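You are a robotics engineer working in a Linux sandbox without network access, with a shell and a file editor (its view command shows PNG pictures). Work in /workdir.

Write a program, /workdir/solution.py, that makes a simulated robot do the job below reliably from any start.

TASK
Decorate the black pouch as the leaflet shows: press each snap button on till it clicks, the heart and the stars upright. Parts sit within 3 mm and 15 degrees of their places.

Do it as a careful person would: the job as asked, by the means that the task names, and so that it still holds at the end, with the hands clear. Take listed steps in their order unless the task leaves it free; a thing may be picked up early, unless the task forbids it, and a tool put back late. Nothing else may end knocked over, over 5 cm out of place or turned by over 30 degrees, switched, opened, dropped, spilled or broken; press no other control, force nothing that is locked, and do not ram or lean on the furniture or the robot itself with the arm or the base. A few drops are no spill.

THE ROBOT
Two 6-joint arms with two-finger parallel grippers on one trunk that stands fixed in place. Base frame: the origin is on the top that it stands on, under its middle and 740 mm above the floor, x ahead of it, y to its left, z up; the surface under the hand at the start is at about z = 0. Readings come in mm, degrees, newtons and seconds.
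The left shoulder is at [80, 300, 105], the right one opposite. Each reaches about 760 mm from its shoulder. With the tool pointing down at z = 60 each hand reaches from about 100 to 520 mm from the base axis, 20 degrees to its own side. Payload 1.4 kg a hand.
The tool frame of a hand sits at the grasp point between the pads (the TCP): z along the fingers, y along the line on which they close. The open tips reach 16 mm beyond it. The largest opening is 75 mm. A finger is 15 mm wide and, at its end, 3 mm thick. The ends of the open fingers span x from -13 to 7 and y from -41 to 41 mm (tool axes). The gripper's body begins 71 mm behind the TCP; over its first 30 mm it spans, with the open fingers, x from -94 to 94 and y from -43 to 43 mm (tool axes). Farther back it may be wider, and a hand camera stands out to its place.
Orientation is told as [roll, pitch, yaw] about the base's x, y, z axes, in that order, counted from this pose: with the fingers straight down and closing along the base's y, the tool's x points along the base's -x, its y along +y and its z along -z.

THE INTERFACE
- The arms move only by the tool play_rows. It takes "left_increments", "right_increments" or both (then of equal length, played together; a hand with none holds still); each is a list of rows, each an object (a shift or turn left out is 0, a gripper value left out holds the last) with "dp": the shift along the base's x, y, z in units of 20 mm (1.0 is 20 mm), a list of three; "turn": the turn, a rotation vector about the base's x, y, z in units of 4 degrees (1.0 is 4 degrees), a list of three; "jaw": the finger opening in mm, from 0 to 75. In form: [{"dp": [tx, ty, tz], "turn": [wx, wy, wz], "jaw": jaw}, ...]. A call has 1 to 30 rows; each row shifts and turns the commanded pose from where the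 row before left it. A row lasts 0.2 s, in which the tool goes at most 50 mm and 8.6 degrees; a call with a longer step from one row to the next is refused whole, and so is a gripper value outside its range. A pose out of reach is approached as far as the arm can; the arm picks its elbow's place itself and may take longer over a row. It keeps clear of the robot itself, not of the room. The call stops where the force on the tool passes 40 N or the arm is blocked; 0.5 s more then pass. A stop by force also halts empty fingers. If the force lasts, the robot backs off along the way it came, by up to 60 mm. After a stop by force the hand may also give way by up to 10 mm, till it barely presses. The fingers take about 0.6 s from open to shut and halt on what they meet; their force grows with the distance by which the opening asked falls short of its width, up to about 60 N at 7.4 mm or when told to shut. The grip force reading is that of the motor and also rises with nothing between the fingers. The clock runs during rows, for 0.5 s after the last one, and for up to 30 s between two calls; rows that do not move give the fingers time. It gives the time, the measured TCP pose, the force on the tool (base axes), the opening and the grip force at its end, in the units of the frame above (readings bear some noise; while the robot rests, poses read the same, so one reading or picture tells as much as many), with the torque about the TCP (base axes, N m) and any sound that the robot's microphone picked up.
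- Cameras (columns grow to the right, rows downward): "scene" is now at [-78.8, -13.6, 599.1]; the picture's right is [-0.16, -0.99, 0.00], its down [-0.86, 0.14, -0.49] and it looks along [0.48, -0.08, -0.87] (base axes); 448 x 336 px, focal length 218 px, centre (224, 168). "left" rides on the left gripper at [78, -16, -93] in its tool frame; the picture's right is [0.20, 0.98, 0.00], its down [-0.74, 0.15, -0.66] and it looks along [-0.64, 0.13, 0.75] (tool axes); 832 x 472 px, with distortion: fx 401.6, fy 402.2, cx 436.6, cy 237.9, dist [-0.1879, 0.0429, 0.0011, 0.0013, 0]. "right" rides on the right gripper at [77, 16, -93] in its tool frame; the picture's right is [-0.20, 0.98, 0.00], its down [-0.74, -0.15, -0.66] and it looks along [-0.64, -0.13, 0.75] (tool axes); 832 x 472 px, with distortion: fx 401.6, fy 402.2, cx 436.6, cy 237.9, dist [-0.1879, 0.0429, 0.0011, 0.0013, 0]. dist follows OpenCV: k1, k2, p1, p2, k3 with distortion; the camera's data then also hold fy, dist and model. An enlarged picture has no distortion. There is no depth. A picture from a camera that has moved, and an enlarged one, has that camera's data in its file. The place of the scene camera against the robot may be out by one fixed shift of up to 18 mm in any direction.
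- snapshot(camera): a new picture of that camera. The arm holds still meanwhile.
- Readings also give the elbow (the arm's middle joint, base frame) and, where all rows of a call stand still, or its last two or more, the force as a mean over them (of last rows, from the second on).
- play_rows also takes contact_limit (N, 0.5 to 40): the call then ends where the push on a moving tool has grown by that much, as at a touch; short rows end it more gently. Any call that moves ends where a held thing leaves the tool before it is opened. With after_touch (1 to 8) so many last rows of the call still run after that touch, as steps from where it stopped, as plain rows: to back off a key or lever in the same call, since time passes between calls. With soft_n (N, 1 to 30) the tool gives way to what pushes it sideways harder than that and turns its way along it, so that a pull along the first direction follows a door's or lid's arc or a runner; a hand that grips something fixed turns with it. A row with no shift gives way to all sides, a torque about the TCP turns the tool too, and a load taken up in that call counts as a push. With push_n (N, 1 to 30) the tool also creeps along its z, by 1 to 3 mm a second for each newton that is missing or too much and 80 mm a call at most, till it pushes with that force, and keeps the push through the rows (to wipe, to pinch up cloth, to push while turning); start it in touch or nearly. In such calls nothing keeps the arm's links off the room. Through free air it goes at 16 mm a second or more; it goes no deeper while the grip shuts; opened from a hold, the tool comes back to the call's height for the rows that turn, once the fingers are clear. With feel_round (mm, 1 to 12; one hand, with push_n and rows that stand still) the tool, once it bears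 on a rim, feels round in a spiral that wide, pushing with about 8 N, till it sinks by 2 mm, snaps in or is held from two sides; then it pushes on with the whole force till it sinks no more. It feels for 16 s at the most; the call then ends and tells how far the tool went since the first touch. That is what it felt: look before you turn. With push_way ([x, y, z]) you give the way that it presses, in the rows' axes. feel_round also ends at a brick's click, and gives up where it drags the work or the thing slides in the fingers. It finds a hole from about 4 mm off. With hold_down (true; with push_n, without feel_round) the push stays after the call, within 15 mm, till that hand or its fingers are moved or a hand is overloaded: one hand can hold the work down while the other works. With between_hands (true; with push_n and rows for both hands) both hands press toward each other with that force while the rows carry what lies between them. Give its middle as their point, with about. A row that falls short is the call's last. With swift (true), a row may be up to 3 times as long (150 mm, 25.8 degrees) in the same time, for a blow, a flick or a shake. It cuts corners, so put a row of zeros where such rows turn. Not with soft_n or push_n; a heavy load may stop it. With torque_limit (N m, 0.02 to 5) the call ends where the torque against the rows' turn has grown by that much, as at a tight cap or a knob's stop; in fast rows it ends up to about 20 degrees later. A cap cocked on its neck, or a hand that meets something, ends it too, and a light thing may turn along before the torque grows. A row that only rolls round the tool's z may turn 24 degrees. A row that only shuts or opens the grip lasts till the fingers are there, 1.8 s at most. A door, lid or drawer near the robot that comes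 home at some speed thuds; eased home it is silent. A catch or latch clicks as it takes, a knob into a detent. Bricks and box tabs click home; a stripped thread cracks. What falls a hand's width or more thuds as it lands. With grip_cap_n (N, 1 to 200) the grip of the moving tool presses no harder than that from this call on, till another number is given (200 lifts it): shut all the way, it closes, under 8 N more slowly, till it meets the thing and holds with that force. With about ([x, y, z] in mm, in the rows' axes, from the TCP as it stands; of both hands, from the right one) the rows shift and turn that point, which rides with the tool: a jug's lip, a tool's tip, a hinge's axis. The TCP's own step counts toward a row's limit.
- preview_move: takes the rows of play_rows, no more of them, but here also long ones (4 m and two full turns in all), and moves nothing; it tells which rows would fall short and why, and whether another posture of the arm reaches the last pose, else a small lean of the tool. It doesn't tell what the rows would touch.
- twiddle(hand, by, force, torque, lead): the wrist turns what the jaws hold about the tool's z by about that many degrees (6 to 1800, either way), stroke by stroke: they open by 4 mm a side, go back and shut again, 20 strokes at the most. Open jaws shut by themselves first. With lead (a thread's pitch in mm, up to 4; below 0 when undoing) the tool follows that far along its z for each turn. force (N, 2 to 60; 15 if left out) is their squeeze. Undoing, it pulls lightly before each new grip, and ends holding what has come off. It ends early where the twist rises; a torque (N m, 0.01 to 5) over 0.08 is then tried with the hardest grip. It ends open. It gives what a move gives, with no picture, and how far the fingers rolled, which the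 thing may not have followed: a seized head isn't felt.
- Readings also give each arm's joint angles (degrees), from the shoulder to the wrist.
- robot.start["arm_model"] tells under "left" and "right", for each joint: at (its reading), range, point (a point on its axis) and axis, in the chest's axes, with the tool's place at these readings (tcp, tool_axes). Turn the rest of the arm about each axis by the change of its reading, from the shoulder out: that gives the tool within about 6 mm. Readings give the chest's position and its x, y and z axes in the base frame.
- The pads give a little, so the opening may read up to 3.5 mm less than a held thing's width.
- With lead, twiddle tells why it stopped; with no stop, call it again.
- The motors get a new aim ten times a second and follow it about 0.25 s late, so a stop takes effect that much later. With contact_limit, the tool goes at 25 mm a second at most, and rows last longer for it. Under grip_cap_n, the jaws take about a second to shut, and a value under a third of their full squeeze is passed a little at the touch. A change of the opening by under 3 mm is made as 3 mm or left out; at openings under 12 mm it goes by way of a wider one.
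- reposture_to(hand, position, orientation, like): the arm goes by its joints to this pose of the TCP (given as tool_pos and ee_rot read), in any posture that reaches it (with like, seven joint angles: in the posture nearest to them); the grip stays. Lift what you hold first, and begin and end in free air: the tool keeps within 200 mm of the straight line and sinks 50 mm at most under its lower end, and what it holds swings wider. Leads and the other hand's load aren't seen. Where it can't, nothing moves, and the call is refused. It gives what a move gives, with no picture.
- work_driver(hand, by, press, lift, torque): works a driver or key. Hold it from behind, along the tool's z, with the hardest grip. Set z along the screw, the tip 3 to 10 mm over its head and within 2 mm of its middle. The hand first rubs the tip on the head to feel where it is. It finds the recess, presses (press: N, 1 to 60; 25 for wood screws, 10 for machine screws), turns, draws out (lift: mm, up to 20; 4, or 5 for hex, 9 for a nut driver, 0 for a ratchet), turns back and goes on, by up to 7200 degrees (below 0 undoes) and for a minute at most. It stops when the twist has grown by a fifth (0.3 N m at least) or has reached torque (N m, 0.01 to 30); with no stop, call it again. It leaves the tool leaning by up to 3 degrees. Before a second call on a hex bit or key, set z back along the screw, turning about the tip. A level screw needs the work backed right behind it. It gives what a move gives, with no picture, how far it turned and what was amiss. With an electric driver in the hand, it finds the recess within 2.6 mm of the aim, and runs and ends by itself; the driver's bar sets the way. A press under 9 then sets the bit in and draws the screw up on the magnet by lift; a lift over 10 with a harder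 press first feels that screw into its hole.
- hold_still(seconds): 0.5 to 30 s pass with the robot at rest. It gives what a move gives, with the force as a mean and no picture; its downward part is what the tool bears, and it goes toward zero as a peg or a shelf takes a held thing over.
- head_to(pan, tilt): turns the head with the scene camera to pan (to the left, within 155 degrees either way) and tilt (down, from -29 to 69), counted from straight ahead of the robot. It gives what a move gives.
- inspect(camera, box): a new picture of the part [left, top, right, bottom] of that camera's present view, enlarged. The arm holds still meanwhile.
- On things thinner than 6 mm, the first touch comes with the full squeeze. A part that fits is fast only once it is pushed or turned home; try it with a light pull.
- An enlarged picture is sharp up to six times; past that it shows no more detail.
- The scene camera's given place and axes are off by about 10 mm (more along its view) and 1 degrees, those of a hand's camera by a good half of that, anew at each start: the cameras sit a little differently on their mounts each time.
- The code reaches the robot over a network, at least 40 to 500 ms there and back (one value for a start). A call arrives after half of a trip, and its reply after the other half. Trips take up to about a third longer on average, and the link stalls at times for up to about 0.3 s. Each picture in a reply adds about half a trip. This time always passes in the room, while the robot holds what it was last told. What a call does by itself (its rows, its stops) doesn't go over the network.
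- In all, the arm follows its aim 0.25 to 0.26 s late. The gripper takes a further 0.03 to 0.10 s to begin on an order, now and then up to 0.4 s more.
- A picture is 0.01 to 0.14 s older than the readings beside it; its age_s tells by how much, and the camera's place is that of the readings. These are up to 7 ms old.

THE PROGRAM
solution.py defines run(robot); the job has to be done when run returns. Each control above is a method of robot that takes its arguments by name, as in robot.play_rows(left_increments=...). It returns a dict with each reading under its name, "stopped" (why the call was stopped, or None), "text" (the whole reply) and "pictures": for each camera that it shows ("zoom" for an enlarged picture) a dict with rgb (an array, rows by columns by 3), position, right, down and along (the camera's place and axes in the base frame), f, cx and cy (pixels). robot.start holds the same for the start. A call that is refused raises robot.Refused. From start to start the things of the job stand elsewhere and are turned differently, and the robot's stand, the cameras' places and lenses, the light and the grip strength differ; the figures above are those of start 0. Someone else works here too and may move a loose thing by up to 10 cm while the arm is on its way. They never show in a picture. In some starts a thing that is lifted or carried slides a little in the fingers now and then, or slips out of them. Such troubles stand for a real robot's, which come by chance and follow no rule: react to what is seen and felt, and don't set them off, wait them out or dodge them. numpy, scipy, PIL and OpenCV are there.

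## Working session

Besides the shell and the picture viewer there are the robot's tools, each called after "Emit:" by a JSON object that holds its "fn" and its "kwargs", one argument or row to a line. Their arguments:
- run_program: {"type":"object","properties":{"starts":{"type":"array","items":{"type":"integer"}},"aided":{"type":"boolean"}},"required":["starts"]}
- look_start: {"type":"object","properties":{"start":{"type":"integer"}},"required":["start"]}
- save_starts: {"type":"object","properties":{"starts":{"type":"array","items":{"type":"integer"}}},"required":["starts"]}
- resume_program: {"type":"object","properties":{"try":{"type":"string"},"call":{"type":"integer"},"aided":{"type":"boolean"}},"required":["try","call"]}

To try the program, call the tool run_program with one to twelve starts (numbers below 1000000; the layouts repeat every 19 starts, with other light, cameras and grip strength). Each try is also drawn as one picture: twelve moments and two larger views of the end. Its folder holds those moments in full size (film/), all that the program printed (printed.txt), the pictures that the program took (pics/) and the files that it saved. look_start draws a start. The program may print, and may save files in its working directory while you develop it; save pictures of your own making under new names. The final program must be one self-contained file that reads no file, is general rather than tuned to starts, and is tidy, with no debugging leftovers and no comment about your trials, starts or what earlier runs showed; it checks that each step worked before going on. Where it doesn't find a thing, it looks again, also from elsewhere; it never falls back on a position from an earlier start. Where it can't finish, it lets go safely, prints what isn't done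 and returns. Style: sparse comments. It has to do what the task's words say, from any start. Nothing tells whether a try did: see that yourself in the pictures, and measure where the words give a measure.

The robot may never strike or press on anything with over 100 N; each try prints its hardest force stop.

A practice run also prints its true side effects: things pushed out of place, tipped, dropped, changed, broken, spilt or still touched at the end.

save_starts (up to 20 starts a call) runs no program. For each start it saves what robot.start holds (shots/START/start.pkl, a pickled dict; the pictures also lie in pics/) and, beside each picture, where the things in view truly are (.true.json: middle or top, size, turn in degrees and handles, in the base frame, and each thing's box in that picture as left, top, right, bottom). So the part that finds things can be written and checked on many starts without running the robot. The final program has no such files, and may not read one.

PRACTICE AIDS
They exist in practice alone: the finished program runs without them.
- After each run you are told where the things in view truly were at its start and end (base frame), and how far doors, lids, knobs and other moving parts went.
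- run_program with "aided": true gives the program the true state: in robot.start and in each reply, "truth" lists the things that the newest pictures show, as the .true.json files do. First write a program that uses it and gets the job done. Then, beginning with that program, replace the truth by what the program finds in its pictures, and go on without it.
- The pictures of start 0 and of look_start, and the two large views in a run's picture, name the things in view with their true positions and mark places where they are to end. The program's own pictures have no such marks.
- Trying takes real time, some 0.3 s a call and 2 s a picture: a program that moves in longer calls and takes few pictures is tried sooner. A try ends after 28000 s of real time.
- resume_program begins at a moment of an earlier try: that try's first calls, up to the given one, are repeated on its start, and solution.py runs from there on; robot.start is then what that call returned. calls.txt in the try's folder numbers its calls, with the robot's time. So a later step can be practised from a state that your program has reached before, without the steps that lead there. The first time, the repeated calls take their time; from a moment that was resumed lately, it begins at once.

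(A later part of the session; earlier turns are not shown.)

```bash
cd /workdir && cp -r src src_bak14 && python dev/build.py e12 && sed -n 1,420p src/i_job.py
```

```text
undefined place in top
undefined rolls in top
2338 lines


# ---------------------------------------------------------------- the job

Lead = namedtuple("Lead", "likeness kind place from_scene")
EXPECTED = 4.0
ROLLS = (0, 35, -35, 70, -70, 105, -105)
SIDES = [(ROLLS, (12, -30, -80))] + [(rolls, (-45, -80, 12)) for rolls in ((95, 110), (-95, -110), (0, 35, -35))]
GOOD_FIT = 0.68
EDGE_LOSS = 0.006  # coloured edges show a little inside their place, so a button seems this much too far


class Job:
    def __init__(self, robot):
        self.link, self.room = Link(robot), Room()
        self.arms = [Arm(self.link, self.room, hand) for hand in SIDE]
        self.lens = View(robot.start["pictures"]["scene"])
        self.balance = mat_balance(self.lens, self.lens.pose, grid((110, 0), (60, 200), 8, 0).reshape(-1, 3))
        self.ready = []
        self.active = None
        self.pouch, self.pouch_key = None, 0
        self.seated, self.doubts = {}, []
        self.leads = []
        self.start_step()
        self.note_arms()

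    def start_step(self):
        self.relays = self.topples = self.vain_searches = 0
        self.tried, self.met, self.snaps = [], [], self.link.snaps
        for arm in self.arms:
            arm.setbacks = 0

    # ---- the two arms

    def note_arms(self):
        for arm, other in zip(self.arms, self.arms[::-1]):
            arm.neighbour = skeleton(other.hand, other.joints_now() if other.home is None else other.joints(other.standing(other.home)))

    def choose_home(self, arm):
        """A place as far out of the way as the wall allows."""
        for azimuth in (130, 110, 90, 70, 50, 20, 0, -15) if self.room.wall else ():
            stance = np.array([azimuth * SIDE[arm.hand], 230 if abs(azimuth) > 40 else 200, 125, 0, 0, 0])
            goal = arm.standing(stance)
            if arm.strain(goal) < 8 and arm.route(goal)[1] < 8:
                return stance
        return np.array([arm.joints_now()[0], 200, 130, 0, 0, 0])

    def park(self, arm):
        arm.rise()
        if arm.home is None or arm.route(arm.standing(arm.home))[1] >= BARRED:
            arm.home = self.choose_home(arm)
        arm.travel(arm.standing(arm.home))
        self.note_arms()

    def use(self, arm):
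        """Make way for an arm, or with None for the scene camera."""
        if self.active not in (None, arm):
            self.park(self.active)
        self.active = arm
        if arm and arm not in self.ready:
            self.find_fingers(arm)
            self.ready.append(arm)
            if self.pouch is not None and self.visit_pouch(arm, [self.pouch[:3, 3]]):
                self.circle_pouch(arm)

    def find_fingers(self, arm):
        """Find where the camera truly sits on the hand, and its colour cast, over bare mat."""
        choices = []
        for azimuth in range(-75, 76, 15):
            for radius in (240, 290, 340):
                pose = arm.standing([azimuth, radius, 85, 0, 0, 0])
                bare = min(self.room.at(self.room.open, apply(pose, (-50, y, 0))) for y in (-55, 0, 55))
                choices.append((arm.strain(pose, 75) + (60 - min(bare, 60)) + abs(azimuth) / 50, pose))
        best = 0.0, None
        for _, pose in sorted(choices, key=lambda choice: choice[0])[:12:2]:
            arm.travel(pose, jaw=75)
            tool = inv(arm.eye_read)
            tool, share = fit_fingers(arm.zoom(apply(tool, (0, 0, 8)), 34), tool, arm.gap())
            note('fingers', h=arm.hand, tool=tool, share=share)
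            best = max(best, (share, tool), key=lambda fit: fit[0])
            if share > 0.93:
                break
        if best[0] < 0.6:
            raise Setback(f"the {arm.hand} camera doesn't show the fingertips clearly")
        arm.eye = inv(best[1])
        arm.balance = mat_balance(arm.look(), arm.camera(), self.room.cells[self.room.open > 15])

    # ---- looking from the head

    def scene(self, pan, tilt, zoom=1.0):
        self.link.call("head_to", pan=pan, tilt=tilt)
        middle = self.lens.size / 2
        view = self.link.picture("scene", None if zoom == 1 else np.r_[middle - middle / zoom, middle + middle / zoom])
        self.room.add(view, self.balance, robot_mask(view, {arm.hand: arm.joints_now() for arm in self.arms}))
        note('scene', J={arm.hand: arm.joints_now() for arm in self.arms}, zoom=zoom)
        return view

    def begin(self):
        """Map the table, park the arms and find the pouch."""
        for arm in self.arms:
            arm.home, self.active = None, arm
            arm.travel(arm.standing([np.clip(arm.joints_now()[0], -20, 20), 200, 130, 0, 0, 0]))
            self.note_arms()
        for tilt, pans in ((52, (25, -25)), (52, (0, 60, -60)), (38, (0, 45, -45))):
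            for pan in pans:
                self.scene(pan, tilt)
            if self.room.find_bounds():
                break
        for arm in self.arms:
            self.active = arm
            self.park(arm)
        self.active = None
        self.survey()
        for place in self.room.dark_places():
            arm = self.nearest_arm(place)
            self.use(arm)
            if self.visit_pouch(arm, [place]):
                return self.circle_pouch(arm)
        raise Setback("the pouch isn't to be seen")

    def survey(self):
        self.use(None)
        self.leads = [lead for lead in self.leads if not lead.from_scene]
        views = [self.scene(pan, tilt, 2.0) for pan, tilt in ((55, 46), (-55, 46), (0, 62))]
        self.room.find_bounds()
        for view in views:
            self.add_leads(view, view.pose, self.balance, True)

    def add_leads(self, view, camera, balance, from_scene):
        for kind, place, likeness, mat in spot_buttons(view, camera, balance):
            on_pouch = self.pouch is not None and beyond_pouch(self.pouch, place) < 15
            likeness *= 0.15 + 0.85 * max(mat, 0.5 * on_pouch)
            high, higher = (on_plane(frame(None, camera[:3, 3]), place - camera[:3, 3], SOCKET_TOP + z) for z in (0, 7))
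            socket = on_pouch and likeness < 0.25 and norm((apply(self.pouch, SOCKETS) - high)[:, :2]).min() < 9
            if likeness > 0.1 and self.room.open_table(place) and not socket and not self.is_seated(kind, higher, 16):
                self.leads.append(Lead(likeness, kind, place, from_scene))
        for floor in (0.0, POUCH_TOP) if self.tried and not self.seated and not from_scene else ():
            for score, pose in heart_backs(view, camera, on_plane(camera, UP, 0), 130, floor):
                if score > 0.55 and floor in self.floors_at(pose[:3, 3]) and self.room.open_table(pose[:3, 3]):
                    self.leads.append(Lead(score - 0.3, "heart", apply(pose, HEART.middle), False))

    def is_seated(self, kind, place, radius):
        """Whether what is seen at a place may be a button that is on the pouch already."""
        return any(norm((apply(self.pouch, SOCKETS[step]) - place)[:2]) < radius * (1.5 if STEPS[step][0] == kind else 1)
                   for step in self.seated)

    # ---- the pouch

    def look_from(self, arm, place, height, rolls=ROLLS, backs=(12,)):
        """The cost and the best pose for looking at a place."""
        azimuth = heading(place - foot(arm.hand))
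        best = 3 * BARRED, None
        for back in backs:
            for roll in rolls:
                for tilt in (0, -12, -24, 12, 24):
                    rot = rz(azimuth + roll) @ ry(tilt) @ DOWN
                    pose = frame(rot, place * [1, 1, 0] + rz(azimuth + roll)[:, 0] * (back + 0.9 * height * np.tan(np.radians(tilt))) + height * UP)
                    cost = arm.strain(pose, 75) + abs(roll) / 60 + abs(tilt) / 10 + abs(back - backs[0]) / 15
                    best = min(best, (cost, pose), key=lambda choice: choice[0])
            if best[0] < 6:
                break
        return best

    def find_pouch(self, arm, view, seated, middle):
        """The camera's pose in the pouch's frame and the sockets' shares, or None."""
        camera = arm.camera()
        fits = [search_pouch(view, camera, arm.balance, middle, 210, seated)]
        if self.pouch is not None:
            fits.append(fit_pouch(view, inv(self.pouch) @ camera, seated))
        quality, pose, shares = fit_pouch(view, max(fits, key=lambda fit: fit[0])[1], seated)
        note('pouch', h=arm.hand, q=quality, pose=pose, seated=dict(seated), cam=camera, shares=shares)
        unmoved = self.pouch is not None and norm(twist(inv(self.pouch) @ camera @ inv(pose))) < 6
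        return (pose, shares) if quality > (2.8 if unmoved else 3.8) else None

    def see_pouch(self, arm, middle=None):
        """Measure the pouch from where the hand is; gives the picture, or None."""
        view = arm.look()
        middle = self.pouch[:2, 3] if middle is None else middle
        found = self.find_pouch(arm, view, self.seated, middle)
        if found is None:
            return None
        seen = arm.camera() @ inv(found[0])
        first = not any(flat for *_, flat, _ in arm.sights)
        if not first and (norm((seen - self.pouch)[:2, 3]) > 14 or abs(turn_of(seen @ inv(self.pouch))[2]) > 5):
            self.pouch_key += 1
        tie = middle if first and norm(seen[:2, 3] - middle) < 45 else None
        arm.learn(inv(found[0]), ("pouch", self.pouch_key), True, tie)
        self.pouch = arm.camera() @ inv(found[0])
        return view

    def visit_pouch(self, arm, places):
        """Go and look for the pouch at some places."""
        for place in places:
            for rolls in (ROLLS, (60, -60, 90, -90)):
                cost, pose = self.look_from(arm, place, 90, rolls, (0, -50, -100, -150, -200))
                if cost < BARRED:
                    arm.travel(pose, jaw=None if arm.width else 75)
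                    if self.see_pouch(arm, place[:2]):
                        return True
        return False

    def circle_pouch(self, arm):
        """See the pouch from both sides, which shows an arm its errors."""
        for rolls in ((45, 25, 65), (-45, -25, -65)):
            cost, pose = self.look_from(arm, self.pouch[:3, 3], 70, rolls, (0, -50, -100))
            if cost < 20:
                arm.travel(pose)
                self.see_pouch(arm)

    def regain_pouch(self, arm):
        if not self.visit_pouch(arm, [self.pouch[:3, 3]]):
            self.survey()
            self.use(arm)
            if not self.visit_pouch(arm, self.room.dark_places()):
                raise Setback("the pouch isn't to be seen")

    # ---- finding a button

    def nearest_arm(self, place):
        choices = [(self.look_from(arm, place, TRAVEL, backs=(12, -30, -80))[0] + norm((place - foot(arm.hand))[:2]) / 100
                    + 2 * (arm is not self.active) + arm.reluctance() / 4, arm) for arm in self.arms]
        return min(choices, key=lambda choice: choice[0])[1]

    def floors_at(self, place):
        """The heights of what a button seen at a place may lie on, the likelier first."""
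        beyond = beyond_pouch(self.pouch, place)
        return (POUCH_TOP, 0.0)[::1 if beyond < -5 else -1][:1 + (abs(beyond) < 25)]

    def measure(self, arm, kind, place):
        """How well a button of that kind fits what the hand's camera shows at a place, and its pose in the camera's frame."""
        camera = arm.camera()
        view = arm.zoom(apply(inv(camera), place), 26)
        hues = hue_map(view, arm.balance)
        scale = view.f[0] / apply(inv(camera), place)[2]
        floors, coloured, best = self.floors_at(place), [], (0.0, None)
        for pixels in colour_maps(hues, kind):
            labels, largest = patches(pixels, 2.5 * scale)
            coloured += [mask for mask in (labels == k for k in largest[:2]) if 14 < mask.sum() / scale ** 2 < 900
                         and abs(np.median(wrap(hues[0][mask] - COLOURS[kind][0]))) < 0.65 * COLOURS[kind][1]]

        def rated(pose, quality, floor):
            # The heart's flat face looks alike lying and standing, but only one of them rests on the floor.
            afloat = abs(bottom(kind, camera @ pose) - floor) * (kind == "heart")
            return max(best, (quality - np.clip(0.025 * (afloat - 5.5), 0, 0.12), pose), key=lambda fit: fit[0])

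        for tipped, mask, floor in product((False, True), coloured, floors):
            if not tipped or best[0] <= 0.84:
                pose, quality = measure_button(view, chroma_map(view, kind), mask, SHAPES[kind], camera, floor, tipped)
                best = rated(pose, quality - 0.03 * tipped, floor)
        if kind == "heart" and all(mask.sum() < 130 * scale ** 2 for mask in coloured):
            for floor in floors:
                best = rated(*measure_back(view, camera, place, floor), floor)
        note('measure', h=arm.hand, kind=kind, q=best[0], pose=best[1], cam=camera, balance=arm.balance, place=place)
        return best[0], stud_side(view, best[1]) if kind == "star" and best[0] > GOOD_FIT else best[1]

    def peer(self, arm, lead, rolls, backs):
        """Look for a lead's button from one side. Gives how well it shows and its pose."""
        likeness, kind, place, from_scene = lead
        expected = likeness == EXPECTED
        for _ in range(2):
            cost, pose = self.look_from(arm, place, TRAVEL, rolls, backs)
            if cost >= BARRED:
                break
            arm.travel(pose, jaw=75)
            before = len(self.leads)
            self.add_leads(arm.look(), arm.camera(), arm.balance, False)
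            near = [new for new in self.leads[before:] if new.kind == kind and norm((new.place - place)[:2]) < (130 if expected else 70)]
            if not near:
                break
            sights = []
            for new in sorted(near, key=lambda new: norm((new.place - place)[:2]) / 100 - new.likeness)[:4 if expected else 1]:
                if all(quality <= GOOD_FIT and norm(new.place - spot) > 10 for quality, _, spot in sights):
                    sights.append((*self.measure(arm, kind, new.place), new.place))
            quality, local, spot = max(sights, key=lambda sight: sight[0])
            if quality > GOOD_FIT:
                button = arm.camera() @ local
                if self.is_seated(kind, button[:3, 3], 9):
                    break
                if lean_of(button) < 25 and abs(button[2, 3]) < 7:
                    arm.learn(local, object(), False, place if from_scene and norm((spot - place)[:2]) < 40 else None)
                button = arm.camera() @ local
                if plainness(kind, inv(local)[:3, 3]) > 0.3:
                    return quality, button
                # Seen edge on, a button's size tells little of its distance.
                sight = (button - arm.camera())[:3, 3]
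                sunk = self.floors_at(spot)[0] - bottom(kind, button)
                return GOOD_FIT + quality / 20, shifted(button, sight * sunk / sight[2])
            if norm((spot - place)[:2]) < 22:
                return quality, None
            place, from_scene = spot, False
        return 0.0, None

    def examine(self, arm, lead):
        """Go and look for a lead's button, from more sides if it ought to be there or shows ill. Gives its pose, or None."""
        self.use(arm)
        best = 0.0, None
        for rolls, backs in SIDES:
            best = max(best, self.peer(arm, lead, rolls, backs), key=lambda sight: sight[0])
            if best[0] > 0.76 or (best[0] < 0.52 and lead.likeness < EXPECTED):
                break
        return best[1]

    def leads_for(self, kind):
        """The places where a button may be, the likeliest first."""
        taken = [max((lead for lead in self.leads if lead.kind == other), key=lambda lead: lead.likeness, default=None)
                 for other in COLOURS if other not in (kind, "star")]

        def worth(lead):
            claimed = any(other and 0.5 < other.likeness and norm(other.place - lead.place) < 14 for other in taken)
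            return (lead.likeness + 0.3 * lead.from_scene) * (0.4 if claimed else 1)

        return sorted((lead for lead in self.leads if lead.kind == kind), key=worth, reverse=True)

    def expect(self, kind, place):
        self.leads.append(Lead(EXPECTED, kind, np.r_[place[:2], 10.0], False))
        return self.leads[-1]

    def forget(self, kind, place, radius):
        self.leads = [lead for lead in self.leads if kind not in (None, lead.kind) or norm((lead.place - place)[:2]) > radius]

    def sweep(self):
        """Look over the table with the hands' cameras, a picture at each turn."""
        for arm in sorted(self.arms, key=lambda arm: arm is not self.active):
            for azimuth, radius, roll in ((75, 215, 0), (25, 215, 0), (-25, 215, 0), (-70, 215, 0), (40, 230, 100), (40, 230, -100), (-40, 230, -100), (110, 215, 0)):
                pose = arm.standing([azimuth * SIDE[arm.hand], radius, 135, 0, 0, roll * SIDE[arm.hand]])
                if arm.strain(pose, 75) < 20 and arm.route(pose)[1] < 20:
                    self.use(arm)
                    arm.travel(pose, jaw=0)
                    self.add_leads(arm.look(), arm.camera(), arm.balance, False)
                    yield

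    def searches(self):
        """Look further and further; at each turn, the least likeness that is worth a closer look."""
        yield 0.3
        self.survey()
        yield 0.3
        for _ in self.sweep():
            yield 0.3
        yield 0.0

    def locate(self, kind):
        """Find a loose button. Gives the arm that is over it and its pose."""
        expected = [lead for lead in self.leads_for(kind) if lead.likeness == EXPECTED][:1]
        for least in self.searches():
            for _ in range(6):
                leads = [lead for lead in self.leads_for(kind) if lead.likeness > least]
                if not leads:
                    break
                arm = self.nearest_arm(leads[0].place)
                try:
                    button = self.examine(arm, leads[0])
                finally:
                    self.forget(kind, leads[0].place, 30)
                if button is not None:
                    self.forget(kind, button[:3, 3], 30)
                    self.expect(kind, apply(button, SHAPES[kind].middle))
                    return arm, button
        self.leads += expected
        self.vain_searches += 1
        raise Setback(f"no loose {kind} button is to be seen")

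    # ---- taking it

    def neighbours(self, place):
        """The things round a loose button, as place and radius."""
        things = [(lead.place, 13) for lead in self.leads if lead.likeness > 0.5 and 24 < norm((lead.place - place)[:2]) < 70]
        return things + self.met + [(apply(self.pouch, SOCKETS[step]), 13) for step in self.seated]

    def topple(self, arm, kind, button):
        """Push over a button that stands on its edge, so that it falls on its stud. False if there is no room for that."""
        middle, way = apply(button, SHAPES[kind].middle), -unit(button[:3, 2] * [1, 1, 0])
        tip = np.r_[middle[:2], bottom(kind, button) + 15 - 3 * self.topples]
        things, choices = self.neighbours(middle), []
        if beyond_pouch(self.pouch, middle) > 0 and min(beyond_pouch(self.pouch, middle + np.outer((-24, 4), way))) < 10:
            tip[2] = POUCH_TOP + 4.5
        elif (self.room.at(self.room.wide_open, [middle + 18 * way, middle - 24 * way]) < (8, 8)).any():
            return False
        for spin in SPINS:
            for tilt in (0, -15, 15):
                rot = rz(heading(way) + spin) @ ry(tilt) @ DOWN
                start, end, landing = (frame(rot, tip + along * way - TIP * rot[:, 2]) for along in (-24, 4, 22))
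                cost = (arm.strain(start, 0) + arm.strain(end, 0) + arm.strain(start @ frame(None, (0, 0, -28)), 0) + abs(tilt) / 5
                        + 6 * abs(way @ rot[:, 0]) + crowding(start, 0, things) + crowding(landing, 0, things))
                choices.append((cost, start, end))
        cost, start, end = min(choices, key=lambda choice: choice[0])
        note('topple', kind=kind, h=arm.hand, cost=cost, button=button)
        if cost > 50:
            return False
        self.topples += 1
        arm.travel(start @ frame(None, (0, 0, -28)), jaw=0)
        arm.reach(start, (2, 2, 1.5))
        arm.glide(end, 4.0)
        arm.rise()
        return True

    def choose_grasp(self, step, button, arms):
        """The cost, the arm, the tool's pose in the button's frame and the width that suit the whole step best."""
        kind = STEPS[step][0]
        things = self.neighbours(apply(button, SHAPES[kind].middle))
        floor = bottom(kind, button)
        best, onward = (3 * BARRED, None, None, None), {}
        for arm in arms:
            for price, grasp, width, name in grasps(kind, button):
                tool = button @ grasp
                cost = price + arm.strain(tool, width + OPENING) + 1.5 * (arm is not self.active)
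                if cost >= BARRED or cost + arm.reluctance() >= best[0]:
                    continue
                cost += arm.strain(tool @ frame(None, (0, 0, -26)), width + OPENING)
                if floor < 6:
                    tips = apply(tool, fingertips(width + OPENING))
                    cost += squeeze(self.room.at(self.room.wide_open, tips).min(), 14) + squeeze(beyond_pouch(self.pouch, tips).min(), 7, 50)
                if cost >= BARRED:
                    continue
                cost += crowding(tool, width + OPENING, things) + 2 * crowding(tool, width + OPENING, self.met) + (arm.joints(tool)[5] / 80) ** 2
                cost += 6 * sum(norm(turn_of(tool @ inv(old))) < 25 for old in self.tried)
                if (arm, name) not in onward:
                    upright = angle(grasp[:3, 2], -UP) < 30
                    direct = best_seat(arm, step, inv(grasp), width, self.pouch, self.seated)[0] if upright else np.inf
                    onward[arm, name] = min(direct, self.relay_price() + righting_cost(kind, grasp))
                best = min(best, (cost + onward[arm, name] + arm.reluctance(), arm, grasp, width), key=lambda choice: choice[0])
```

```bash
cd /workdir && sed -n 420,810p src/i_job.py
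```

```text
                best = min(best, (cost + onward[arm, name] + arm.reluctance(), arm, grasp, width), key=lambda choice: choice[0])
        note('grasp' if best[1] else 'nograsp', kind=kind, cost=best[0], h=best[1] and best[1].hand, grasp=best[2], button=button)
        return best

    def relay_price(self):
        return 22.0 + 15 * self.relays

    def refit(self, arm, kind, held, spread, search, either_side=False):
        """Measure a button anew, from its pose in the tool's frame. Gives that, or None, and the share that fits."""
        tool = inv(arm.eye)
        view = arm.zoom(apply(tool @ held, SHAPES[kind].middle), 19 + search)
        shape, fits = shape_seen(kind, tool @ held), []
        for wider, image in product((1, 2), contrasts(view, kind, shape)):
            pose, share = fit_button(view, image, shape, tool @ held, np.array(spread) * wider, (tool, arm.gap()),
                                     (2.5,) * wider + (2, 1.5, 1, 0.6, 0.5), search * wider)
            pose, share = fit_button(view, image, shape, pose, spread, (tool, arm.gap()), (1, 0.6, 0.5), 0.4)
            fits.append((share, pose))
            if share > 0.82:
                break
        share, pose = max(fits, key=lambda fit: fit[0])
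        note('fit', h=arm.hand, kind=kind, pose=pose, prior=tool @ held, q=share, fingers=(tool, arm.gap()), cam=arm.camera(), spread=spread, search=search)
        if share < 0.62:
            return None, share
        pose = shifted(pose, -EDGE_LOSS * pose[:3, 3])
        return arm.eye @ (stud_side(view, pose, True) if kind == "star" and either_side else pose), share

    def check_hold(self, arm, kind):
        """Measure how the held button sits in the fingers now."""
        held, share = self.refit(arm, kind, arm.held, (3, 3, 3, 8, 8, 8), 4)
        if share < 0.8 and angle(arm.held[:3, 2], -UP) > 40 and arm.gap() > arm.width - 4.5:
            return
        if held is None:
            arm.held = None
            raise Setback(f"the {kind} button has slipped")
        old, new = (apply(pose, SHAPES[kind].middle) for pose in (arm.held, held))
        sight = unit(old - arm.eye[:3, 3])
        across = new - old - sight * (sight @ (new - old))
        if share < min(arm.surety, 0.92) and norm(across) < 1.5:
            # Glare and dark reflections make a button seem smaller or larger, and so farther or nearer.
            arm.held = shifted(arm.held, across)
        else:
            arm.held, arm.surety = held, share

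    def take(self, arm, kind, button, grasp, width):
        self.tried.append(button @ grasp)
        arm.travel(button @ grasp @ frame(None, (0, 0, -26)), jaw=width + OPENING)
        least = 0.0
        for k, search in enumerate((7, 3, 3, 3, 3)):
            back = max(least, drawn_back(kind, button, grasp, width))
            aim = grasp @ frame(None, (0, 0, -back))
            met = arm.reach(button @ aim @ frame(None, (0, 0, -18 * (k == 0))), (2, 2, 1) if k else 4)
            held, _ = self.refit(arm, kind, inv(arm.pose()) @ button, (4, 4, 4, *[4 if 35 < lean_of(button) < 160 else 1.5] * 2, 4), search, True)
            if held is None or norm(turn_of(inv(button) @ arm.pose() @ held)) > 25:
                raise Setback(f"the {kind} button doesn't lie as it did")
            button = arm.pose() @ held
            miss = (held @ aim)[:3, 3]
            if met is not None:
                short = (inv(met) @ button @ aim)[2, 3]
                if short > 5:
                    self.met += [(apply(button @ aim, (0, side * (arm.gap() / 2 + 2), TIP)), 7) for side in (-1, 1)]
                    raise Setback(f"the {arm.hand} hand has met something")
                least = back + max(short, 0) + 0.5
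            if (np.abs(miss) < np.array([2.2, 2.5, 1.4 if met is None else 3.0]) * (1 + max(0, k - 1) / 5)).all():
                break
        else:
            raise Setback(f"the fingers don't get round the {kind} button")
        arm.trim(miss[1])
        held, arm.width = inv(arm.pose()) @ button, width
        arm.jaw(0)
        note('shut', miss=miss, gap=arm.gap(), held=held)
        if not width - 4.5 < arm.gap() < width + 2.5:
            arm.let_go()
            raise Setback(f"the fingers didn't shut on the {kind} button")
        self.forget(kind, button[:3, 3], 50)
        self.forget(None, button[:3, 3], 18)
        arm.held, arm.surety = held, 0.0
        arm.climb(shifted(arm.pose(), 14 * UP))
        self.check_hold(arm, kind)

    def fetch(self, step):
        """Find a step's button and pick it up. Gives the arm that holds it."""
        kind = STEPS[step][0]
        while True:
            arm, button = self.locate(kind)
            cost, taker, grasp, width = self.choose_grasp(step, button, self.arms)
            patience = 2 * (kind == "heart")
            awkward = on_edge(button) and (cost > 68 + 20 * patience + self.relay_price() or arm.setbacks > 1 + patience)
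            if not (awkward and self.topples < 2 and self.topple(arm, kind, button)):
                break
        if taker not in (None, arm):
            button = self.examine(taker, self.expect(kind, apply(button, SHAPES[kind].middle)))
            if button is None:
                raise Setback(f"the {kind} button isn't where it was")
            _, taker, grasp, width = self.choose_grasp(step, button, [taker])
        if taker is None:
            raise Setback(f"no hand can get at the {kind} button")
        self.take(taker, kind, button, grasp, width)
        return taker

    # ---- putting it down

    def bare_spots(self, arm):
        """Places on the mat near an arm that have room round them."""
        room = self.room
        return [spot for spot in room.cells[::7, ::7].reshape(-1, 3) if room.at(room.open, spot) > 40
                and norm(spot - foot(arm.hand)) < 520 and room.at(room.outside, spot) < -70 and room.open_table(spot)
                and all(norm((lead.place - spot)[:2]) > 50 for lead in self.leads if lead.likeness > 0.5)
                and beyond_pouch(self.pouch, spot) > 40]

    def put_away(self, arm, kind):
        """Put down what the fingers hold, however it sits in them."""
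        choices = []
        for spot in self.bare_spots(arm):
            pose = frame(rz(heading(spot - foot(arm.hand))) @ DOWN, spot + (TIP + 20) * UP)
            choices.append((arm.strain(pose) + norm(spot - arm.pose()[:3, 3]) / 100 - min(self.room.at(self.room.open, spot), 80) / 20, pose))
        cost, pose = min(choices, key=lambda choice: choice[0], default=(BARRED, None))
        if cost > BARRED / 2:
            raise Setback(f"there is no room to put the {kind} button down")
        arm.travel(pose)
        arm.glide(pose)
        arm.push(2, 10)
        self.expect(kind, pose[:3, 3])
        arm.let_go()

    def next_grasps(self, arm, step, rest):
        """The best ways to go on with a button that lies so far over, as extra cost, arm, grasp and width."""
        kind, ways = STEPS[step][0], {}
        for price, grasp, width, name in grasps(kind, resting(kind, rx(-rest), np.zeros(3))):
            if rest > 35:
                ways[len(ways)] = price + righting_cost(kind, grasp), arm, grasp, width
            for other in self.arms if rest < 35 and name[1] in (-18, 0, 18) else ():
                if (other, name) not in ways:
                    ways[other, name] = price + best_seat(other, step, inv(grasp), width, self.pouch, self.seated)[0], other, grasp, width
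        ways = sorted(ways.values(), key=lambda way: way[0])[:1 if rest < 35 else 8]
        return [(price - ways[0][0], *way) for price, *way in ways]

    def choose_release(self, arm, step):
        """The cost and the pose for letting go of the held button, as upright as may be and handy for the next grasp."""
        kind, held, width = STEPS[step][0], arm.held, arm.width
        lean, ways = angle(held[:3, 2], -UP), cache(lambda rest: self.next_grasps(arm, step, rest))
        users = arm, ways(rest_lean(kind, UP))[0][1] if lean < 100 else arm
        spots = sorted(self.bare_spots(arm), key=lambda spot: max(abs(norm(spot - foot(user.hand)) - 300) for user in users)
                       - 0.7 * min(self.room.at(self.room.open, spot), 110))[:14]

        @cache
        def after(k, spin, rest):
            costs = [BARRED if rest < 35 else 45]
            for price, other, grasp, wide in ways(rest):
                tool = resting(kind, rz(spin) @ rx(-rest), spots[k]) @ grasp
                if other.joints(tool) is not None:
                    costs.append(price + other.strain(tool, wide + OPENING) + abs(other.joints(tool)[5]) / 50)
            return min(costs)

        best = 3 * BARRED, None
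        slants = {min(lean, most) for most in (25, 33, 37, 41, 46, 0 if lean > 120 else 25)}
        for (k, spot), slant, spin in product(enumerate(spots), slants, SPINS):
            button = resting(kind, rz(spin) @ DOWN @ align(slanted(held, slant), -UP) @ held[:3, :3], spot)
            tool, rest = button @ inv(held), rest_lean(kind, button[2, :3])
            cost = arm.strain(tool, width + 7)
            if cost >= BARRED:
                continue
            cost += falls_back(kind, button[2, :3]) + 0.5 * (slant if rest == 180 else min(lean, 41) - slant)
            if cost < best[0] + 5:
                cost += arm.strain(arm.raised(tool), width) + abs(arm.joints(tool)[5]) / 80 - 0.05 * min(self.room.at(self.room.open, spot), 90)
                if rest is not None:
                    turned = 18 * round(heading(button[:3, 0]) / 18)
                    cost += min(after(k, (turned + like) % 360, rest) for like in range(0, 360, SHAPES[kind].period or 18))
                best = min(best, (cost, button), key=lambda choice: choice[0])
        return best

    def set_down(self, arm, step):
        """Put the held button on the bare mat, to be taken anew."""
        kind, held = STEPS[step][0], arm.held
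        cost, button = self.choose_release(arm, step)
        self.relays += 1
        if cost >= 2 * BARRED:
            return self.put_away(arm, kind)
        tool, spot = button @ inv(held), apply(button, SHAPES[kind].middle)
        note('relay', kind=kind, h=arm.hand, button=button, cost=cost, lean=angle(held[:3, 2], -UP))
        arm.travel(tool)
        self.check_hold(arm, kind)
        tool = resting(kind, (tool @ arm.held)[:3, :3], spot) @ inv(arm.held)
        arm.glide(shifted(tool, 9 * UP))
        arm.push(2, 8)
        self.expect(kind, spot)
        arm.let_go()

    # ---- pressing it on

    def seat_for(self, arm, step):
        """The best seat for the held button, or None if it had better be taken anew."""
        if angle(arm.held[:3, 2], -UP) > 33 or lowest_tip(arm.held, arm.gap()) < -1.5:
            return None
        cost, seat = best_seat(arm, step, arm.held, arm.width, self.pouch, self.seated)
        return seat if cost < min(self.relay_price() + 5, BARRED) else None

    def hover(self, arm, step, seat):
        """Bring the held button over its socket and measure both. Gives the seat, or None as seat_for does."""
        for _ in range(5):
            if seat is None:
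                seat = self.seat_for(arm, step)
                if seat is None:
                    return None
                arm.travel(self.pouch @ seat @ inv(arm.held))
            base = self.pouch @ seat @ inv(arm.held)
            arm.creep(base, 19, 1.5, 3)
            if not self.see_pouch(arm):
                self.regain_pouch(arm)
                seat = None
                continue
            self.check_hold(arm, STEPS[step][0])
            goal = self.pouch @ seat @ inv(arm.held)
            off, turned = norm((goal - base)[:3, 3]), norm(turn_of(goal @ inv(base)))
            if off > 25 or turned > 12 or arm.strain(goal, arm.gap()) >= BARRED or self.seat_for(arm, step) is None:
                seat = None
            elif off < 8 and turned < 6:
                return seat
        raise Setback(f"the {STEPS[step][0]} button doesn't come to rest over its socket")

    def push_in(self, arm, base, forces):
        """Lower the stud on to the socket and push till it snaps, which it tells; the hand ends unloaded."""
        snaps = self.link.snaps
        arm.creep(base, 2.5, 0.4)
        arm.trim((inv(arm.pose()) @ shifted(base, 2.5 * UP))[1, 3])
        note('aimed', miss=inv(base) @ arm.pose())
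        if arm.gap() < arm.width - 4.5:
            arm.held = None
            raise Setback("the button has turned in the fingers")
        for force in forces:
            if self.link.snaps == snaps:
                arm.push(force, 8)
                note('push', force=force, text=self.link.state['text'], z=(arm.pose() - base)[2, 3], F=arm.reading('wrist_force'))
        arm.push(1, 10)
        return self.link.snaps > snaps

    def stud_depth(self, arm, step):
        """How far the stud seems to be from the level of the socket's top along the line of sight, or None."""
        found = self.find_pouch(arm, arm.look(), self.seated, self.pouch[:2, 3])
        self.check_hold(arm, STEPS[step][0])
        if found is None:
            return None
        tool, held = found[0] @ inv(arm.eye), arm.held
        sight = unit((held - arm.eye)[:3, 3])
        note('touch', stud=inv(frame(None, SOCKETS[step])) @ tool @ held, deeper=(SOCKET_TOP - (tool @ held)[2, 3]) / (tool[:3, :3] @ sight)[2])
        return (SOCKET_TOP - (tool @ held)[2, 3]) / (tool[:3, :3] @ sight)[2]

    def lift_off(self, arm, step):
        """Lift the button after a push that didn't snap. False if the pouch comes along."""
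        arm.play([{}])
        arm.ease()
        low = arm.pose()[2, 3]
        arm.climb(shifted(arm.pose(), 18 * UP))
        depth = self.stud_depth(arm, step)
        return depth is None or depth > 2 or arm.pose()[2, 3] < low + 10

    def press(self, arm, step):
        """Press the held button on. False if it has to be taken anew."""
        seat, distance = None, None
        for attempt, aside in enumerate(((0, 0), (0, 0), (0, 0), (0, 1.5), (0, -1.5))):
            seat = self.hover(arm, step, seat)
            if seat is None:
                return False
            sight = (arm.held - arm.eye)[:3, 3]
            deeper = 0.0 if distance is None else np.clip(distance - norm(sight), -6, 4)
            stud = shifted(arm.held, deeper * unit(sight) + (*aside, 0))
            note('attempt', deeper=deeper)
            snaps, stuck = self.link.snaps, False
            try:
                if not self.push_in(arm, self.pouch @ seat @ inv(stud), (14, 24 if attempt < 2 else 30)):
                    # The stud rests on the socket's top, which tells how far from the camera it truly is.
                    depth = self.stud_depth(arm, step)
                    distance = distance if depth is None else depth + norm((arm.held - arm.eye)[:3, 3])
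                    stuck = not self.lift_off(arm, step)
                if stuck:
                    arm.push(24, 10)
                    arm.push(1, 10)
            finally:
                self.pouch_key += 1
                if stuck or self.link.snaps > snaps:
                    self.seated[step] = heading(seat[:3, 0])
            if step in self.seated:
                note('snapped', step=step, held=arm.held, eye=arm.eye, spin=self.seated[step])
                return True
            if angle(arm.held[:3, 2], -UP) > 22 or lowest_tip(arm.held, arm.gap()) < 0:
                break
        return False

    def confirm(self, arm, step):
        """See that a button has stayed on, in its place and upright."""
        kind, view = STEPS[step][0], self.see_pouch(arm)
        seat = self.pouch @ seated_pose(step, self.seated[step])
        button = self.refit(arm, kind, inv(arm.pose()) @ seat, (1.5, 1.5, 1.5, 2, 2, 8), 3)[0] if view else None
        note('confirm', step=step, kind=kind, seat=seat, button=None if button is None else arm.pose() @ button, cam=inv(self.pouch) @ arm.camera())
        others = {other: spin for other, spin in self.seated.items() if other != step}
        loose = self.link.snaps <= self.snaps
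        if button is not None and not (loose and self.link.popped):
            off = inv(seat) @ arm.pose() @ button
            self.seated[step] += heading(off[:3, 0]) * (SHAPES[kind] is not ROUND)
            if norm(off[:2, 3]) < 3 and abs(wrap(self.seated[step], SHAPES[kind].period or 1)) < 15:
                return
        elif view:
            found = self.find_pouch(arm, view, others, self.pouch[:2, 3])
            loose |= bool(found and found[1][step] > 0.75)
        if loose:
            self.seated, self.snaps, self.link.popped = others, self.link.snaps, False
            self.expect(kind, seat[:3, 3])
            raise Setback(f"the {kind} button didn't stay on")
        self.doubts.append(step)

    # ---- the whole

    def holder(self):
        return next((arm for arm in self.arms if arm.width), None)

    def do_step(self, step):
        while step not in self.seated:
            if self.vain_searches > 2:
                raise Setback(f"no loose {STEPS[step][0]} button is to be seen")
            if self.relays > 9:
                raise Setback(f"the {STEPS[step][0]} button doesn't go on")
            arm = self.holder() or self.fetch(step)
            self.use(arm)
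            if arm.held is None:
                self.put_away(arm, STEPS[step][0])
            elif not self.press(arm, step):
                self.set_down(arm, step)
        if self.holder():
            self.holder().let_go()
        self.confirm(self.active, step)

    def recover(self, step):
        """Get the working hand clear after a setback, and see whether it still holds its button."""
        arm = self.active
        if arm is None:
            return
        arm.setbacks += 1
        if arm.width and step in self.seated:
            arm.push(1, 10)
            return arm.let_go()
        if arm.width:
            arm.jaw(0)
            if arm.gap() < 5:
                self.expect(STEPS[step][0], arm.pose()[:3, 3])
                arm.held = arm.width = None
        if arm.pose()[2, 3] < 45:
            arm.back_off()
        arm.rise()

    def insist(self, action, step):
        """Do something, trying again after setbacks."""
        for _ in range(20):
            try:
                return action()
            except TROUBLES as trouble:
                reason = trouble
                print(f"Setback: {reason}.")
                note('setback', text=traceback.format_exc() if not isinstance(trouble, Setback) else str(trouble), step=step)
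            with suppress(*TROUBLES):
                self.recover(step)
        raise Setback(reason)

    def decorate(self):
        self.insist(self.begin, 0)
        for step in range(len(STEPS)):
            self.start_step()
            self.insist(lambda: self.do_step(step), step)

    def finish(self):
        """Leave nothing in the hands, park them and say what isn't done."""
        left = [step for step in range(len(STEPS)) if step not in self.seated]
        step = left[0] if left else len(STEPS) - 1
        with suppress(Setback):
            self.insist(lambda: self.holder() and self.put_away(self.holder(), STEPS[step][0]), step)
        if all(arm.home is not None for arm in self.arms):
            with suppress(Setback):
                self.insist(lambda: self.use(None), step)
        for step in left:
            print(f"Not done: the {STEPS[step][0]} button is not on.")
        for step in self.doubts:
            print(f"The {STEPS[step][0]} button snapped in, but no picture confirmed its place and turn.")
        if not left:
            print("All ten buttons snapped in.")


def run(robot):
    job = Job(robot)
    try:
        job.decorate()
    except Setback as setback:
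        print(f"Stopped: {setback}.")
    job.finish()
```

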